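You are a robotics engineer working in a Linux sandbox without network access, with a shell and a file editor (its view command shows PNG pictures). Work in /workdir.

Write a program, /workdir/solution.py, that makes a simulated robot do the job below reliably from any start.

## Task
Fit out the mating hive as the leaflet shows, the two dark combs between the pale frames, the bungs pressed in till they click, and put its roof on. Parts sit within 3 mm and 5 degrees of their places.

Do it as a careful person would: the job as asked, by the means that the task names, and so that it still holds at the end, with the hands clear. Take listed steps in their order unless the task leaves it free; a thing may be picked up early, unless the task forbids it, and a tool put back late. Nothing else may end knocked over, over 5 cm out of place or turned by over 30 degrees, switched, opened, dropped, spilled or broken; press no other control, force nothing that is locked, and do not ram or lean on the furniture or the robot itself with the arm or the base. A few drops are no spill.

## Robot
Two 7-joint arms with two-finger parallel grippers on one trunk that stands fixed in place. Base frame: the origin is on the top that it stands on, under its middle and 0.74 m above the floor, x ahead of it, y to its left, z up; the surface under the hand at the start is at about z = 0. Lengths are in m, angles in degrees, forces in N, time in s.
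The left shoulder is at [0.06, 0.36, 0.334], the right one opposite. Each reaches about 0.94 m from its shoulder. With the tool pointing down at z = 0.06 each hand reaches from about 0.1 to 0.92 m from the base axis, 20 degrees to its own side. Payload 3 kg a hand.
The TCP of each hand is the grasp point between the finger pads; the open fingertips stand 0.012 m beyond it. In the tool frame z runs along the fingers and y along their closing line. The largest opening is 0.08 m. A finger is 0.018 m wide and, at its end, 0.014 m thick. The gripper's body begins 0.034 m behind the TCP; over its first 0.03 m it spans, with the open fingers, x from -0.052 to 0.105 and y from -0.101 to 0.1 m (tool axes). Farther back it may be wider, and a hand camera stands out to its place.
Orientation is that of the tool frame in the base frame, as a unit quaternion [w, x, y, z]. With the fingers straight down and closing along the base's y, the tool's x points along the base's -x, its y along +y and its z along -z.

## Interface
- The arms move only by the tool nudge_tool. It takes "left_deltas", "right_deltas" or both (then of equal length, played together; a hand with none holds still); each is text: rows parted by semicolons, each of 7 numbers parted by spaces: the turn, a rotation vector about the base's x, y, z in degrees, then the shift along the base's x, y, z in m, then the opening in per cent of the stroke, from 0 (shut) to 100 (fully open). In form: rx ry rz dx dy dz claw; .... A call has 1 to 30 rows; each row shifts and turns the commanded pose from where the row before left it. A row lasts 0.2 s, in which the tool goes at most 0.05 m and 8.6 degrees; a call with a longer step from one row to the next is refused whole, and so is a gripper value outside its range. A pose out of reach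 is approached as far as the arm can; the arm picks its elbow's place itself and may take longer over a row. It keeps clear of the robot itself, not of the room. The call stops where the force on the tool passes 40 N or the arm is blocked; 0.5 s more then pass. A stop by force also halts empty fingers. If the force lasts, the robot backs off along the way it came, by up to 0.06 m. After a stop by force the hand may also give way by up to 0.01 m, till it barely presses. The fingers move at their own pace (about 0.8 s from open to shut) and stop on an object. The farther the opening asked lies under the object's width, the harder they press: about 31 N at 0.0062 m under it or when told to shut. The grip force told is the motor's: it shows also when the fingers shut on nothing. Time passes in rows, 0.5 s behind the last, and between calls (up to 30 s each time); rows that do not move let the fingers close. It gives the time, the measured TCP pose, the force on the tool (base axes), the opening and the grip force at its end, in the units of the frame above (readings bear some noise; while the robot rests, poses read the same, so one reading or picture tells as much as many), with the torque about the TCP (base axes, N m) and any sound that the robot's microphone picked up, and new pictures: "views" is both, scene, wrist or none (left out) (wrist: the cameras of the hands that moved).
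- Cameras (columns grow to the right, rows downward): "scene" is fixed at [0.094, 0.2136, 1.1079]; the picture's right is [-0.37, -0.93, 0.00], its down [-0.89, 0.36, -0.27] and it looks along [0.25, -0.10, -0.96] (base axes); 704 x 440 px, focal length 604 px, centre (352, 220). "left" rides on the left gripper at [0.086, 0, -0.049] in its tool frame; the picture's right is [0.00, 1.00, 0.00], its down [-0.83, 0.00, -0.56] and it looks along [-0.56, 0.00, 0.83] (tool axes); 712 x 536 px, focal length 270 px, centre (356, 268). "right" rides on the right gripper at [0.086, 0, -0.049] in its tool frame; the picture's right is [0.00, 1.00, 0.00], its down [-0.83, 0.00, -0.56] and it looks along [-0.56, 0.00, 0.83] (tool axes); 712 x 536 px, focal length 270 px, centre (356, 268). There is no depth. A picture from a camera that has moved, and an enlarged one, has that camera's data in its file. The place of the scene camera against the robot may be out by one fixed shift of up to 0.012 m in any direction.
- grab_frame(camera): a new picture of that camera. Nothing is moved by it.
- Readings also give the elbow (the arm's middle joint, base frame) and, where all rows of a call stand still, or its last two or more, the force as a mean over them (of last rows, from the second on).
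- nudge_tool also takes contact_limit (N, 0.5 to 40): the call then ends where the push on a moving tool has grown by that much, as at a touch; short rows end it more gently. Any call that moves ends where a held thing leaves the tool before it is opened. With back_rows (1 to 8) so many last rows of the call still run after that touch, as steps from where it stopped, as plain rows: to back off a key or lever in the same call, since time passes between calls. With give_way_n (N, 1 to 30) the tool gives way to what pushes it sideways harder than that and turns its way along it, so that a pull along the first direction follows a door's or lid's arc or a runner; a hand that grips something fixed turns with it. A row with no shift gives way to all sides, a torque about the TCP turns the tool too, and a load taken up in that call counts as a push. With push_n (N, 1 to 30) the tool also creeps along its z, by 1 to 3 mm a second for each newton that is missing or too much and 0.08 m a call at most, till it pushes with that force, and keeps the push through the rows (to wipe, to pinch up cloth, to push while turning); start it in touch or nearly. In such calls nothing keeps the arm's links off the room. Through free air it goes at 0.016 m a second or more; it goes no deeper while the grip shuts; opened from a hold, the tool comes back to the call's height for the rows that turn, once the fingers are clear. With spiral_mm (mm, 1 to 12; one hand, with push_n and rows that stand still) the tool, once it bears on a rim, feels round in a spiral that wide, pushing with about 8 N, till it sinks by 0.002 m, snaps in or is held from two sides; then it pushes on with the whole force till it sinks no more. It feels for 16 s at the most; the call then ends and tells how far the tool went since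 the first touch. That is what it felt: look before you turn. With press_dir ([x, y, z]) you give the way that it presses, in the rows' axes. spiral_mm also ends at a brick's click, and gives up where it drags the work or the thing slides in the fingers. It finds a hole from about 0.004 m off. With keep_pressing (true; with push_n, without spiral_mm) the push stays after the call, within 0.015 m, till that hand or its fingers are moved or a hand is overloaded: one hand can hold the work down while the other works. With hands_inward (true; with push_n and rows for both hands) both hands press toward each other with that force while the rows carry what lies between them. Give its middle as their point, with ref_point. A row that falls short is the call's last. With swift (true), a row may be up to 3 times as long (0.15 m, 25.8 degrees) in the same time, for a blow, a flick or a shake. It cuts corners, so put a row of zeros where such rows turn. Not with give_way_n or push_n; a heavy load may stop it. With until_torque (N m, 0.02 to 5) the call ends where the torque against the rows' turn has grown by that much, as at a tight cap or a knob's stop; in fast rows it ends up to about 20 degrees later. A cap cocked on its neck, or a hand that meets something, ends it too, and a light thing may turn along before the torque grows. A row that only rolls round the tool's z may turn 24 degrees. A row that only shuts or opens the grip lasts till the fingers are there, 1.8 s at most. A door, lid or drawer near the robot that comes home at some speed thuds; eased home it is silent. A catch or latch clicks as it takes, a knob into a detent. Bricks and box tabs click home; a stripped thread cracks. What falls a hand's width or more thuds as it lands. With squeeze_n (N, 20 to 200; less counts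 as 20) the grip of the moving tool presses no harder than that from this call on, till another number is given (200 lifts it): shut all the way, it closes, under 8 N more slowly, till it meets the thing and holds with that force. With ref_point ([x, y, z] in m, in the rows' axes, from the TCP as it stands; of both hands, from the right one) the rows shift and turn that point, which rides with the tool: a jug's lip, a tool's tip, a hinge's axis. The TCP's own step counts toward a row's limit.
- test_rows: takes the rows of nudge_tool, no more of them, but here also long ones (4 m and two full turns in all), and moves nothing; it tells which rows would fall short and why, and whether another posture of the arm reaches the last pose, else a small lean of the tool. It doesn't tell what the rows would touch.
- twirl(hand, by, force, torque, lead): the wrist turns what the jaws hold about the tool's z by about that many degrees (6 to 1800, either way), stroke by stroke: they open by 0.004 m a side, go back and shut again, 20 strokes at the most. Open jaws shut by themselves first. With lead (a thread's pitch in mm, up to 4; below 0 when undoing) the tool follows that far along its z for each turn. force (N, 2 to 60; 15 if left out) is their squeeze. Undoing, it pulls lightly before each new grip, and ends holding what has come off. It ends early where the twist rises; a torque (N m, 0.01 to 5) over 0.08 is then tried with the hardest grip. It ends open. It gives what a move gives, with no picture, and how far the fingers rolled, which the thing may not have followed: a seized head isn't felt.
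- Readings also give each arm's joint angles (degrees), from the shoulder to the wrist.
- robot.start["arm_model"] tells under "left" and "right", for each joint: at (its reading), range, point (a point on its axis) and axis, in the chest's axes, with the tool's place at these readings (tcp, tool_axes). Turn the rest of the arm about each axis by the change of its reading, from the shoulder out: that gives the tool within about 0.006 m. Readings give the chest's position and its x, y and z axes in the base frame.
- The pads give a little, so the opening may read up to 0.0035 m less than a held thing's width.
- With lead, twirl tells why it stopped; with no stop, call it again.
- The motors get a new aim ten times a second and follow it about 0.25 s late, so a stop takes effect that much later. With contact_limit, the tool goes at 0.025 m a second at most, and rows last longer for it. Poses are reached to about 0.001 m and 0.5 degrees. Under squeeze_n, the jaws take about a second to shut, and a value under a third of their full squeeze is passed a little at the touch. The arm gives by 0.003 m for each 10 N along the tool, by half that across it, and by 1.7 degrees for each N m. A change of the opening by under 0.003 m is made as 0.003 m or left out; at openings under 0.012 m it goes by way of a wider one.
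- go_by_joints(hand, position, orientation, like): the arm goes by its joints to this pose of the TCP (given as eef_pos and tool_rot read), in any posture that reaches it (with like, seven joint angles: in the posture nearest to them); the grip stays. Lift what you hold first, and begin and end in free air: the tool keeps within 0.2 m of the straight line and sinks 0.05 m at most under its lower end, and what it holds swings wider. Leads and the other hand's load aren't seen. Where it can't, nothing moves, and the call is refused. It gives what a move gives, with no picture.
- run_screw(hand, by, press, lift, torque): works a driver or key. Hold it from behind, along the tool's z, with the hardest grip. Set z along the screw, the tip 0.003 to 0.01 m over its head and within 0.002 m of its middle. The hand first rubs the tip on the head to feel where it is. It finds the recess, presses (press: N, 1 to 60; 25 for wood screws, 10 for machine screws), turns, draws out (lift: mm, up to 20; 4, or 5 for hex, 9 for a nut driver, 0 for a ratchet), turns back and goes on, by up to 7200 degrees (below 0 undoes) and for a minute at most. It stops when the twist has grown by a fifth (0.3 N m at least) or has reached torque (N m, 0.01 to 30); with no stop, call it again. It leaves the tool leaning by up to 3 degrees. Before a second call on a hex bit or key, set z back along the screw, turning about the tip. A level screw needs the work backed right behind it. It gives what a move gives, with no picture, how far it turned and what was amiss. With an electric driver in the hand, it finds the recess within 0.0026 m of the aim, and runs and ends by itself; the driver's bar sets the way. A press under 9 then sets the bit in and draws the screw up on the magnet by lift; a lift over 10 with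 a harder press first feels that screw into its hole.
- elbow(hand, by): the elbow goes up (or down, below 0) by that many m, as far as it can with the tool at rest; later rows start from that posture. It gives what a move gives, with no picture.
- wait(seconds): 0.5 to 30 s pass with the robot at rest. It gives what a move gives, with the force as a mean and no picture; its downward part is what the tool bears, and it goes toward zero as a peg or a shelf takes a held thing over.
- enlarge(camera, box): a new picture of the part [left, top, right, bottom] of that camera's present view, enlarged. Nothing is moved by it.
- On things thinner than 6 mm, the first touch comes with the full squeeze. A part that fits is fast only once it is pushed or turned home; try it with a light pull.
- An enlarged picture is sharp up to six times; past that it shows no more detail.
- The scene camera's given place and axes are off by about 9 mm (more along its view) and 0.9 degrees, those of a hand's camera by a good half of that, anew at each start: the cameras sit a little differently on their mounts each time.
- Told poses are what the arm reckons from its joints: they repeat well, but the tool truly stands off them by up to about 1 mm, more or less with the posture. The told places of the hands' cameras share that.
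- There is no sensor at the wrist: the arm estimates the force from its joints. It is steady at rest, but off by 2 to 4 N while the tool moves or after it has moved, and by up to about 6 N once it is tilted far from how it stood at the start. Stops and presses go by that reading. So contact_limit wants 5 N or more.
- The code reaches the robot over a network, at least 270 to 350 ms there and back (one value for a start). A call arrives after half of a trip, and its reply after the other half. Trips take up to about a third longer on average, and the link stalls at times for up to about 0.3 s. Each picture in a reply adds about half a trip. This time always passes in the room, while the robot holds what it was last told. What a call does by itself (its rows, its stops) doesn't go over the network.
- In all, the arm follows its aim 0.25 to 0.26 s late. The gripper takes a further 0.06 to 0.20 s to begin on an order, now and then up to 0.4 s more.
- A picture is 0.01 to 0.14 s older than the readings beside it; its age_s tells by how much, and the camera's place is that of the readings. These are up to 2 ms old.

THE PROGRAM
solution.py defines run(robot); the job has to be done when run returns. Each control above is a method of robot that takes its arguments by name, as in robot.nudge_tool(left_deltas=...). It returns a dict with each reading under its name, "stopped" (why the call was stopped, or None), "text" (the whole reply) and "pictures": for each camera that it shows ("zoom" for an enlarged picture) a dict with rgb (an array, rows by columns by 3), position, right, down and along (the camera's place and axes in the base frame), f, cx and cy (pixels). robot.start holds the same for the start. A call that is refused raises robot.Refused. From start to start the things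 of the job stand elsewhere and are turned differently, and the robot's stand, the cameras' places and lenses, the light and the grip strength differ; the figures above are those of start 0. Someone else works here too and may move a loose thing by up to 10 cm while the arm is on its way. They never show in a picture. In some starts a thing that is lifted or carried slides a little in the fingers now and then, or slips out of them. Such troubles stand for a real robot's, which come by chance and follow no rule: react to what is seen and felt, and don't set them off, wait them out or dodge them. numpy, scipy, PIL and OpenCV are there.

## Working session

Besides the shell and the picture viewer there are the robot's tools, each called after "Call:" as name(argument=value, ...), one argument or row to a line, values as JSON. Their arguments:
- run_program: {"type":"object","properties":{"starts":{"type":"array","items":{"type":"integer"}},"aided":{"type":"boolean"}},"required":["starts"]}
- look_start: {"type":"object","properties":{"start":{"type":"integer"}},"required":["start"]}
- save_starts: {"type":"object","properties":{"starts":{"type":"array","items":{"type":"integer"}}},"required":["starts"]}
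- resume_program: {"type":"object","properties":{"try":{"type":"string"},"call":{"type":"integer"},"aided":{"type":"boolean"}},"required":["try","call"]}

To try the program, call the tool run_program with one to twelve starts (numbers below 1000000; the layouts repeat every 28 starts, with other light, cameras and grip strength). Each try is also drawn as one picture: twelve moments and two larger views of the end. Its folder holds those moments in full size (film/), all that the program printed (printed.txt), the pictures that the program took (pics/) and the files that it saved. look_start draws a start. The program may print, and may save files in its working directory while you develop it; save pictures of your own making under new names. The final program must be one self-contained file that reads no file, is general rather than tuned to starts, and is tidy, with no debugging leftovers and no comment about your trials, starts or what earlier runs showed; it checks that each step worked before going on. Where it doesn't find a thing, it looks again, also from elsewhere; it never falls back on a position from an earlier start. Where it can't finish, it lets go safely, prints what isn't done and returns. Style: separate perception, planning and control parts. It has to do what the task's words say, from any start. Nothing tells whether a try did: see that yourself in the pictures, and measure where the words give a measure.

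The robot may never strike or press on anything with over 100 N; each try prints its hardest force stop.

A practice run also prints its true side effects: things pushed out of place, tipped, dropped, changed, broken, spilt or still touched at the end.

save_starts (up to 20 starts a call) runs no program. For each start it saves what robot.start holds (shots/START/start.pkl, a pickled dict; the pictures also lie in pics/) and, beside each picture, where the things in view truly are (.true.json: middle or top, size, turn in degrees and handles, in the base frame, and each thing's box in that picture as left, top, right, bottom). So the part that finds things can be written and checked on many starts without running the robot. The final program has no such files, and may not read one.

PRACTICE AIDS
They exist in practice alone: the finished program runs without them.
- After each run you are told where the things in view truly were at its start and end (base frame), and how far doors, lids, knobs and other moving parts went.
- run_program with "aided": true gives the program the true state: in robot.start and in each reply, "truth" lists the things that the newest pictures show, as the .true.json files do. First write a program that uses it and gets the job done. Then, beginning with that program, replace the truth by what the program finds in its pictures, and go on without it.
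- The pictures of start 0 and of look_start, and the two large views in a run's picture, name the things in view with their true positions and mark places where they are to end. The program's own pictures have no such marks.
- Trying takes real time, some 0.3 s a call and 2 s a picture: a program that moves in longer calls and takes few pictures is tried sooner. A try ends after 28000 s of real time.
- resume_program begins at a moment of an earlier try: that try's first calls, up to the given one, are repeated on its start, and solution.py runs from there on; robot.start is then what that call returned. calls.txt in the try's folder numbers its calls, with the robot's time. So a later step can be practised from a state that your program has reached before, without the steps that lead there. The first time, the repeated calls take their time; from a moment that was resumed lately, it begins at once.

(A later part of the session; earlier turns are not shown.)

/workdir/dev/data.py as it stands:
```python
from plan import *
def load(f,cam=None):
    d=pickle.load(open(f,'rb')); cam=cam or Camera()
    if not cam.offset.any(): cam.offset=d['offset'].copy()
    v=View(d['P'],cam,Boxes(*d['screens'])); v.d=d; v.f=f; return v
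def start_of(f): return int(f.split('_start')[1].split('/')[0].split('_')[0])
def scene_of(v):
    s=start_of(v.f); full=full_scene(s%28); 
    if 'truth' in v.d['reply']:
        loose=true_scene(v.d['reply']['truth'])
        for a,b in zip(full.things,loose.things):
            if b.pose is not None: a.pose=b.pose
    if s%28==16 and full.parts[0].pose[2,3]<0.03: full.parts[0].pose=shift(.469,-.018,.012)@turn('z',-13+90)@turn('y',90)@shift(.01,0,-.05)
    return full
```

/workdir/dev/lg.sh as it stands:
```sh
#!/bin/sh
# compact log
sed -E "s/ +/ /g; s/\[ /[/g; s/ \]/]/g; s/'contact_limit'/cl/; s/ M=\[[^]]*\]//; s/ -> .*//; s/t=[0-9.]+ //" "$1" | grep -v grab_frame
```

```bash
cd /workdir; for s in 121 126 124 134 135; do echo "--- $s"; sh dev/lg.sh runs/026_start$s/log.txt | cut -c1-200 | grep -B9 -A1 -m1 'left the tool'; done
```

```text
--- 121
#72 nudge l n=2 p=[419.9 49.8 373.6] F=[1.7 1.3 -0.7] w=40.0 
 fit GATE s=2 sup=0.82 n=137 d=[0.17 -0.14 -0.16] r=[0.07 -0.1 -0.01]
#74 nudge l n=9 {cl: 6.0} p=[418.9 25.7 352.6] F=[1. 1.4 -0.9] w=40.0 
#75 nudge l n=1 p=[419.3 25.8 352.6] F=[2.4 0.9 -1.] w=18.0 
#76 nudge r n=1 p=[419.9 -14.6 335.5] F=[-0.2 -0.9 1.6] w=80.0 
#77 nudge r n=4 p=[419.2 -30.2 361.] F=[0.4 0.9 -0.4] w=80.0 
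#78 nudge r n=2 p=[418.6 -55.5 403.9] F=[-0.2 -0.1 0.4] w=80.0 
STEP insert
#79 go_by r n=1 p=[392. -726.7 380.9] F=[0.4 -0.5 -0.4] w=80.0 
#80 go_by l n=1 p=[354. -164.2 259.5] F=[0.9 -0.1 -0.3] w=0.0 stopped (left hand): the held thing left the tool ['heard: thud']
#81 nudge l n=1 p=[354.1 -164.2 259.3] F=[1. 0. -0.2] w=40.0 
--- 126
#52 nudge l n=1 p=[419.2 49.8 374.6] F=[-4.2 1.5 -1.5] w=40.0 
 fit GATE s=2 sup=0.84 n=135 d=[-0.35 0.19 0.63] r=[0.06 -0.22 -0.13]
#54 nudge l n=9 {cl: 6.0} p=[419.7 27.7 356.2] F=[-2.3 2.6 -1.1] w=40.0 
#55 nudge l n=1 p=[419.8 28. 356.3] F=[-2.3 2.2 -0.8] w=17.5 
#56 nudge r n=1 p=[419.9 -14.8 335.1] F=[0.2 -0.4 1.] w=80.0 
#57 nudge r n=4 p=[420. -30.3 361.2] F=[-0.1 -0.5 -1.4] w=80.0 
#58 nudge r n=2 p=[420.2 -55.6 404.7] F=[0.2 -0.7 -1.3] w=80.0 
STEP insert
#59 go_by r n=1 p=[379.8 -501.3 414.4] F=[0.1 -0.8 -0.4] w=80.0 
#60 go_by l n=1 p=[293.8 -32.2 309.7] F=[-2.5 2.3 -2.5] w=0.0 stopped (left hand): the held thing left the tool ['heard: thud', 'LIKE [92. -18. -15. 147. -12. 49. 85.] GOT [53. -24. 8. 159. 12. 14. -1
#61 nudge l n=1 p=[294.1 -32.2 309.8] F=[-2.4 2.4 -2.4] w=40.0 
--- 124
#105 go_by l n=1 p=[473.2 40.3 270.4] F=[-1.5 -0.2 0.6] w=26.2 
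 fit COMB s=3 sup=1.00 n=119 d=[0.09 -0.06 0.17] r=[0.06 0.13 -0.04]
#107 nudge l n=4 p=[473.4 40.1 153.6] F=[1. 0.1 0.6] w=26.2 
 fit COMB s=3 sup=1.00 n=122 d=[0.7 0.03 0.08] r=[0.16 -0.25 -0.01]
#109 nudge l n=12 {cl: 6.0} p=[473.6 40.5 109.] F=[-0.3 -1.2 0.1] w=26.2 
#110 nudge l n=1 p=[473.7 40.5 109.2] F=[0. -0.9 0.3] w=19.1 
#111 nudge l n=4 p=[473.4 40.4 138.4] F=[-0.1 -0.6 -0.9] w=19.1 
#112 nudge l n=5 p=[473.9 39.7 270.3] F=[0.6 -0.3 -0.3] w=19.1 
STEP insert
#113 go_by l n=1 p=[378.2 -170.2 273.] F=[-2. -2. -0.3] w=0.0 stopped (left hand): the held thing left the tool ['LIKE [68. 20. -2. 101. 1. 59. -115.] GOT [62. 15. -3. 107. 2. 58. -78.]']
#114 nudge l n=1 p=[381. -168.4 273.4] F=[0. -0.7 0.] w=26.0 
--- 134
 fit EXCLUDER s=3 sup=1.00 n=80 d=[-0.36 0.04 -0.21] r=[-0.01 0.04 0.05]
#173 nudge l n=4 p=[408. -1.8 156.8] F=[0.7 -0.8 0.] w=19.6 
 fit EXCLUDER s=3 sup=0.82 n=82 d=[0.53 -0.03 0.59] r=[0.02 0.01 0.13]
#175 nudge l n=12 {cl: 6.0} p=[407.8 -1.7 112.4] F=[-0.3 0.9 1.3] w=19.6 
#176 nudge l n=1 p=[407.8 -1.7 112.6] F=[-0.3 0.9 1.7] w=6.0 
#177 nudge l n=4 p=[407.4 -1.7 142.7] F=[-1.6 1. -4.3] w=6.0 
#178 nudge l n=5 p=[407.3 -1.1 269.3] F=[-0.4 0.8 -1.6] w=6.0 
STEP insert
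#179 go_by l n=1 p=[356.7 -160.1 265.1] F=[0.4 -1.2 -1.3] w=6.0 
#180 go_by l n=1 p=[311.3 -237.8 265.8] F=[0.8 0.1 -0.5] w=0.0 stopped (left hand): the held thing left the tool ['LIKE [44. 32. 35. 89. -19. 65. -97.] GOT [43. 24. 28. 99. -15. 62. -106.]']
#181 nudge l n=1 p=[313.1 -236.7 265.6] F=[0. -0.5 -1.] w=19.9 
--- 135
STEP take
#37 nudge r n=1 p=[531.9 -178.9 147.1] F=[1. -2.8 0.] w=79.9 
#38 go_by r n=1 p=[529.2 -176.7 270.] F=[2.1 -1. 1.6] w=79.9 ['LIKE [63. -4. -41. 132. -3. 51. -51.] GOT [55. -4. -33. 132. -2. 51. -51.]']
 fit GATE s=3 sup=0.99 n=106 d=[-0.29 -1.12 1.04] r=[-0.61 0.01 -0.14]
#40 nudge r n=7 p=[529.4 -174.9 59.9] F=[0.5 -0.4 0.8] w=79.9 
 fit GATE s=3 sup=0.97 n=128 d=[-0.09 -0.16 -0.28] r=[0.03 0.11 0.01]
#42 nudge r n=12 {cl: 6.0} p=[529.1 -175.5 15.] F=[2.3 -1. 2.9] w=79.9 
#43 nudge r n=1 p=[529.1 -175.7 14.7] F=[1.3 0.3 2.8] w=59.2 
#44 nudge r n=4 p=[528.6 -175.7 45.] F=[-0.1 -0.2 -1.3] w=59.9 
#45 nudge r n=8 p=[528.4 -176. 52.2] F=[1.4 -0.8 -0.9] w=0.0 stopped in row 1 (right hand): the held thing left the tool 
#46 nudge r n=1 p=[528.4 -176. 51.9] F=[1.5 -1. -0.9] w=79.9 
```

```bash
cd /workdir
for s in 122 127; do echo "--- $s"; sh dev/lg.sh runs/026_start$s/log.txt | cut -c1-170 | awk '/STEP insert/,0' | head -14; done; sh dev/lg.sh runs/026_start127/log.txt | cut -c1-170 | awk '/STEP put_back/,0' | tail -42 | head -36; cat dev/ov.py
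```

```text
--- 122
STEP insert
#60 go_by r n=1 p=[392.3 -726.7 380.5] F=[2.2 -1. -1.8] w=80.0 
#61 go_by l n=1 p=[351.7 -167.5 257.5] F=[1. 0. 0.3] w=18.0 
#62 go_by l n=1 p=[171.5 -249.8 181.9] F=[5.1 0.2 1.6] w=18.0 
 fit GATE s=2 sup=0.30 n=97 d=[1.72 0.13 1.71] r=[0.02 -0.54 -0.02]
 fit GATE s=8 sup=0.97 n=36 d=[25.79 0.06 4.57] r=[0.09 -13.67 -0.11]
 fit HIVE s=1.5 sup=0.76 n=238 d=[-1.47 -0.62 -0.4] r=[-0.09 -0.03 0.35]
#64 nudge l n=3 p=[164.3 -251.5 181.7] F=[4.4 0.1 1.1] w=18.0 
#65 nudge l n=1 p=[165.3 -251.3 174.1] F=[4.2 -0.5 1.4] w=18.0 
 fit GATE s=2 sup=0.38 n=76 d=[6.76 -0.14 1.98] r=[0.01 -3.91 -0.04]
 fit GATE s=8 sup=0.69 n=55 d=[15.72 -0.02 3.64] r=[0.05 -9.64 -0.07]
 fit HIVE s=1.5 sup=0.36 n=164 d=[0.54 -1.87 -0.68] r=[-0.02 -0.02 0.09]
 best HIVE sup=0.99 col=0.37 n=184 [255.8 -253.2 0.5] [-0.02 -0.13 0.16] 0.4s
 changes ['hive']
--- 127
STEP insert
#45 go_by r n=1 p=[394.8 -723.6 381.7] F=[0.6 -1.2 -0.2] w=80.0 
#46 go_by l n=1 p=[354. -165.7 258.4] F=[0.1 -0.8 -0.3] w=17.9 
#47 go_by l n=1 p=[172.1 -249.1 181.6] F=[4.6 0.4 2.] w=17.9 
 fit GATE s=2 sup=0.27 n=100 d=[3.24 -0. 4.75] r=[0. -0.78 0.]
 fit GATE s=8 sup=0.25 n=106 d=[0.94 -0.05 14.05] r=[-0.04 3.31 0.03]
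PRINT gate: the gate can't be made out in the left hand
#49 nudge l n=1 p=[171.3 -249.3 182.] F=[3.6 -0.5 1.1] w=17.9 
#50 nudge l n=1 p=[171.3 -249.3 182.] F=[3.4 -0.4 1.1] w=17.9 
PLAN fit gate left cost 8.6 tilt 0 FROM HAND [(-14, 0, 98.5), 90, 18, 17, 22] 0.1s
STEP insert
#51 go_by l n=1 p=[171.5 -249.3 182.] F=[1.4 -0.4 1.4] w=17.9 
 fit GATE s=2 sup=0.35 n=108 d=[7.61 0.33 0.61] r=[0.15 -3.98 0.17]
 fit GATE s=8 sup=0.14 n=98 d=[-4.93 0.29 15.09] r=[0.15 6.48 -0.04]
STEP sits_right
 fit HIVE s=1.5 sup=0.94 n=356 d=[-2.56 -1.32 -0.18] r=[-0.08 -0.04 0.43]
 fit GATE s=1.5 sup=0.71 n=121 d=[-2.07 -1.11 -2.38] r=[0.37 -0.96 0.03]
 fit GATE s=4 sup=0.72 n=123 d=[-2.42 -1.46 -1.94] r=[0.23 -1.02 -0.14]
 fit GATE s=8 sup=0.67 n=121 d=[1.28 -6.9 -7.53] r=[-4. -1.65 1.78]
#163 go_by l n=1 p=[227.3 -252.5 262.3] F=[0.5 0.6 -1.3] w=79.7 
STEP sits_right
 fit HIVE s=1.5 sup=0.95 n=403 d=[-2.96 -1.13 0.01] r=[-0.04 -0. 0.59]
 fit GATE s=1.5 sup=1.00 n=62 d=[1.62 0.65 -0.03] r=[-0.36 0.95 0.11]
PRINT gate: the gate doesn't sit right
PRINT gate: there is no way to take the gate to its seat
#165 go_by l n=1 p=[379.6 360.4 414.1] F=[1.7 -2.6 -0.3] w=79.7 
#166 go_by r n=1 p=[388.1 -79.8 360.4] F=[0.6 -0.3 0.3] w=80.0 
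 best GATE sup=0.56 col=0.53 n=192 [557.8 510.7 2.2] [0.01 -75.87 83.7] 0.4s
#168 go_by r n=1 p=[456.1 -413.8 361.5] F=[-0.1 0. 0.1] w=80.0 
 best GATE sup=0.56 col=0.53 n=192 [557.8 510.7 2.2] [0.01 -75.87 83.7] 0.6s
#170 go_by r n=1 p=[379.5 -694. 414.] F=[0.5 -0.4 0.4] w=80.0 
#171 go_by l n=1 p=[255.7 75.5 360.9] F=[-0.3 0.9 1.5] w=79.7 
 best GATE sup=0.00 col=0.00 n=0 [0. 0. 0.] [0. 0. 0.] 1.0s
#173 go_by l n=1 p=[379.7 360.1 414.2] F=[-0.8 -1.4 -0.4] w=79.7 
#174 go_by r n=1 p=[225.4 -636.7 361.] F=[0. -0.9 0.8] w=80.0 
 best GATE sup=0.75 col=0.51 n=108 [778.9 -429.1 2.1] [0.05 -75.9 3.81] 1.3s
PRINT gate: there is no way to take the gate to its seat
#176 go_by r n=1 p=[474.2 -438.6 365.5] F=[0.4 -1.5 0.6] w=80.0 
#177 go_by r n=1 p=[469.1 -44.5 361.7] F=[0.5 -0.4 0.2] w=80.0 
 best GATE sup=0.00 col=0.00 n=0 [0. 0. 0.] [0. 0. 0.] 0.4s
#179 go_by r n=1 p=[455.8 -475.7 361.4] F=[0.4 -0.8 0.2] w=80.0 ['LIKE [-17. -5. -6. 118. 12. 98. 21.] GOT [-22. -4. -1. 118. 12. 99. 20.]']
 best GATE sup=0.00 col=0.00 n=0 [0. 0. 0.] [0. 0. 0.] 0.7s
#181 go_by r n=1 p=[380.5 -693.7 414.] F=[0.6 0. 0.7] w=80.0 
#182 go_by l n=1 p=[255.8 75.4 360.8] F=[-0.4 0.8 0.5] w=79.7 
 best GATE sup=0.00 col=0.00 n=0 [0. 0. 0.] [0. 0. 0.] 1.0s
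#184 go_by l n=1 p=[379.3 359.8 414.] F=[0.4 -1.4 -0.4] w=79.7 
#185 go_by r n=1 p=[225.5 -636.6 361.2] F=[-0.3 -0.1 0.1] w=80.0 
 best GATE sup=0.00 col=0.00 n=0 [0. 0. 0.] [0. 0. 0.] 1.2s
#187 go_by r n=1 p=[381. -693.4 414.1] F=[-0.2 -0.8 0.1] w=80.0 
#188 go_by l n=1 p=[397.9 206.4 456.3] F=[-0.7 0.4 -0.5] w=79.7 
# usage: ov.py RUN n1 n2 ... -> /tmp/m.jpg with the last fit(s) of each view drawn
from data import *
import sol
def fits_of(f):
    out=[]
    if os.path.exists(f):
        with open(f,'rb') as h:
            while True:
                try: out.append(pickle.load(h))
                except EOFError: break
    return out
if __name__=='__main__':
    run=sys.argv[1]; ims=[]
    for n in sys.argv[2:]:
        f=f'/workdir/runs/{run}/v{int(n):03d}'; v=load(f+'.pkl'); last={x[0]:x for x in fits_of(f+'.fits')}
        im=overlay(v,[(getattr(sol,k),x[2]) for k,x in last.items()],sc=1.0); cv2.putText(im,n,(5,20),0,.7,(0,255,255),2); ims.append(im)
    grid(ims,2 if len(ims)<5 else 3,'/tmp/m.jpg',w=1400 if len(ims)>1 else None)
```

```bash
cd /workdir; sh dev/lg.sh runs/026_start119/log.txt | cut -c1-170 | awk '/==== roof/,0' | head -42; sh dev/lg.sh runs/026_start136/log.txt | cut -c1-230 | grep -B7 -A4 -m1 '40 N'
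```

```text
==== roof (after call 286)
PLAN fit roof right cost 1.9 tilt 15 [(0, 0, 64), 0, 16, 17, 24] 0.2s
STEP preview_seat
#287 nudge r n=1 p=[380.3 -648.8 414.2] F=[0.7 0.6 -0.7] w=79.7 
#288 go_by l n=1 p=[379.8 361.1 413.8] F=[1.4 1.4 0.4] w=79.9 
#289 go_by r n=1 p=[324.8 -200.7 270.1] F=[0.5 0.4 -1.1] w=79.7 
 fit HIVE s=1.5 sup=1.00 n=268 d=[0.53 -0.07 0.26] r=[-0.02 0. -0.05]
STEP take
#291 nudge r n=1 p=[324.8 -200.7 270.1] F=[0.5 0.4 -1.2] w=39.6 
#292 go_by r n=1 p=[518.3 -552.3 270.4] F=[-0.4 0.3 -1.7] w=39.6 ['LIKE [-33. -0. 6. 128. 15. 61. 52.] GOT [-26. -0. -1. 128. 15. 61. 52.]']
 fit ROOF s=3 sup=0.97 n=160 d=[-0.28 -0.01 -0.78] r=[0.09 0.11 0.09]
#294 nudge r n=6 p=[518.2 -551.2 103.3] F=[0.4 0. 0.8] w=39.6 
 fit ROOF s=3 sup=0.87 n=108 d=[0.12 0.22 0.35] r=[0.05 0.09 -0.14]
#296 nudge r n=12 {cl: 6.0} p=[518. -552.9 58.9] F=[0.5 0.6 -0.1] w=39.6 
#297 nudge r n=1 p=[517.9 -552.8 58.5] F=[0.5 0.8 -0.2] w=16.1 
#298 nudge r n=4 p=[517.7 -551.9 88.7] F=[0.6 0.3 -3.7] w=16.1 
#299 nudge r n=7 p=[518.2 -552. 270.4] F=[0.4 1.3 -5.1] w=16.1 
STEP insert
#300 go_by r n=1 p=[324.6 -200.8 269.6] F=[0.3 -0.6 -2.] w=16.1 
 fit ROOF s=2 sup=0.86 n=85 d=[0.1 -0.17 0.56] r=[-0.14 0.04 0.11]
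#302 nudge r n=1 p=[326. -199.3 269.9] F=[-0.6 -1.2 -2.7] w=16.1 
#303 nudge r n=4 p=[325.3 -199.4 223.] F=[-0.5 -0.9 -2.7] w=16.1 
 fit ROOF s=2 sup=0.74 n=85 d=[0.58 0.75 0.58] r=[0.14 -0.37 -0.15]
 fit ROOF s=8 sup=0.89 n=84 d=[-0.19 2.55 -0.56] r=[-0.05 0.1 0.05]
#305 nudge r n=14 {cl: 8.0} p=[326.3 -202.7 201.] F=[0.2 0.2 -1.9] w=16.1 
#306 nudge r n=5 {cl: 8.0} p=[326.5 -200.6 182.8] F=[-1.6 3.4 2.2] w=16.1 
#307 nudge r n=1 p=[326.5 -200.5 182.8] F=[-0.5 -0.8 0.7] w=18.0 
#308 nudge r n=4 p=[325.5 -202.2 210.6] F=[-1.3 -0.1 -1.4] w=18.0 
#309 nudge r n=2 p=[326.4 -201.7 270.7] F=[0.3 0.3 -0.6] w=18.0 
#310 nudge r n=1 p=[326.4 -201.6 270.4] F=[0.2 0.3 -0.6] w=79.7 
STEP sits_right
 fit ROOF s=1.5 sup=0.99 n=144 d=[0.04 -1.92 -3.09] r=[-0.18 -0.08 -0.04]
#312 go_by r n=1 p=[325.9 -208.2 357.7] F=[0.3 -0.7 -1.1] w=79.7 
STEP sits_right
 fit ROOF s=1.5 sup=1.00 n=160 d=[-0.09 -0.07 -0.75] r=[0.11 0.07 -0.01]
PRINT roof: the roof doesn't sit right
PLAN fit roof left cost 0.7 tilt 0 [(0, 0, 64), 0, 16, 17, 24] 0.2s
STEP preview_seat
#314 nudge l n=1 p=[380.7 360.6 413.8] F=[1.7 1.2 -0.2] w=79.9 
#315 go_by r n=1 p=[379.7 -648.7 414.1] F=[1.5 -0.6 1.1] w=79.7 
#316 go_by l n=1 p=[324.6 -201.6 269.7] F=[-0.2 -0.3 -1.1] w=79.9 
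 fit HIVE s=1.5 sup=0.00 n=0 d=[0. 0. 0.] r=[0. 0. 0.]
#202 go_by r n=1 p=[352.9 -511.9 144.1] F=[0.9 1.3 -2.1] w=60.0 
 fit CROWN s=3 sup=0.95 n=226 d=[-0.2 0.72 -1.26] r=[-0.05 -0.07 -0.2]
#204 nudge r n=3 p=[352.5 -512.3 67.] F=[-0.2 1.3 0.] w=60.0 
 fit CROWN s=3 sup=0.93 n=199 d=[-0.49 0.47 -0.05] r=[-0.04 -0.02 0.04]
#206 nudge r n=1 p=[352.4 -512.4 67.3] F=[-0.3 1.6 -0.7] w=0.0 
#207 nudge r n=9 {cl: 6.0} p=[353.5 -513.6 32.] F=[-0.4 3. 0.3] w=0.0 
#208 nudge r n=8 {cl: 5.0} p=[354. -513.4 22.9] F=[0.8 2.4 0.3] w=0.0 stopped in row 7 (right hand): TOUCH 
#209 nudge r n=22 {'push_n': 6} p=[353.3 -514.6 22.8] F=[0.3 1.4 1.2] w=0.0 stopped in row 5 (right hand): the force on the tool passed its limit at 40 N (the readings are from after the stop) 
#210 nudge r n=1 p=[353.7 -514. 42.8] F=[1. 0.4 -2.8] w=0.0 
#211 nudge r n=4 p=[353.9 -514.2 72.9] F=[-0.1 0. -0.7] w=0.0 
#212 nudge r n=3 p=[353.4 -514.4 144.5] F=[0.4 1.6 -1.8] w=0.0 
#213 nudge r n=1 p=[353.6 -514.4 144.1] F=[0.5 1.6 -1.6] w=59.8 
```

```bash
cd /workdir/dev; python3 ov.py 026_start122 63 66 && cp /tmp/m.jpg /tmp/m1.jpg; python3 ov.py 026_start127 48 52; python3 -c "
import cv2,numpy as np
cv2.imwrite('/tmp/m.jpg',np.vstack([cv2.imread('/tmp/m1.jpg'),cv2.imread('/tmp/m.jpg')]))"; cd ..; grep -A3 '^#20[5-9]\|^#21[0-9]' runs/026_start136/log.txt | grep -o '^#2[01][0-9] t=[0-9.]*' | sort -u | tr '\n' ' '; sh dev/lg.sh runs/026_start136/log.txt | cut -c1-200 | grep -B4 -A1 '40 N' | tail -7; grep -h push_n runs/02*/log.txt | grep -c .;  grep -h push_n runs/02*/log.txt | grep -c "40 N"
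```

```text
#205 t=421.4 #206 t=423.6 #207 t=426.3 #208 t=428.5 #209 t=430.3 #210 t=431.4 #211 t=433.1 #212 t=434.5 #213 t=436.2 #214 t=436.2 #215 t=442.5 #216 t=444.4 #217 t=444.4 #218 t=446.7 #219 t=446.7 --
#218 nudge r n=3 p=[353.3 -511.7 67.8] F=[0.4 1.2 1.] w=59.8 
 fit CROWN s=3 sup=0.92 n=173 d=[-0.37 0.47 -0.19] r=[-0.01 -0.03 -0.02]
#220 nudge r n=1 p=[353.1 -511.3 67.5] F=[0. 1.2 0.6] w=0.0 
#221 nudge r n=9 {cl: 6.0} p=[353.2 -511.4 32.5] F=[0.6 1. -0.9] w=0.0 
#222 nudge r n=8 {cl: 5.0} p=[353.8 -511.9 22.8] F=[-0.6 0.6 -0.5] w=0.0 stopped in row 7 (right hand): the force on the tool passed its limit at 40 N (the readings are from after the stop) 
#223 nudge r n=22 {'push_n': 6} p=[372.2 -581.7 22.7] F=[-1.5 8.5 15.6] w=0.0 
35
1
```

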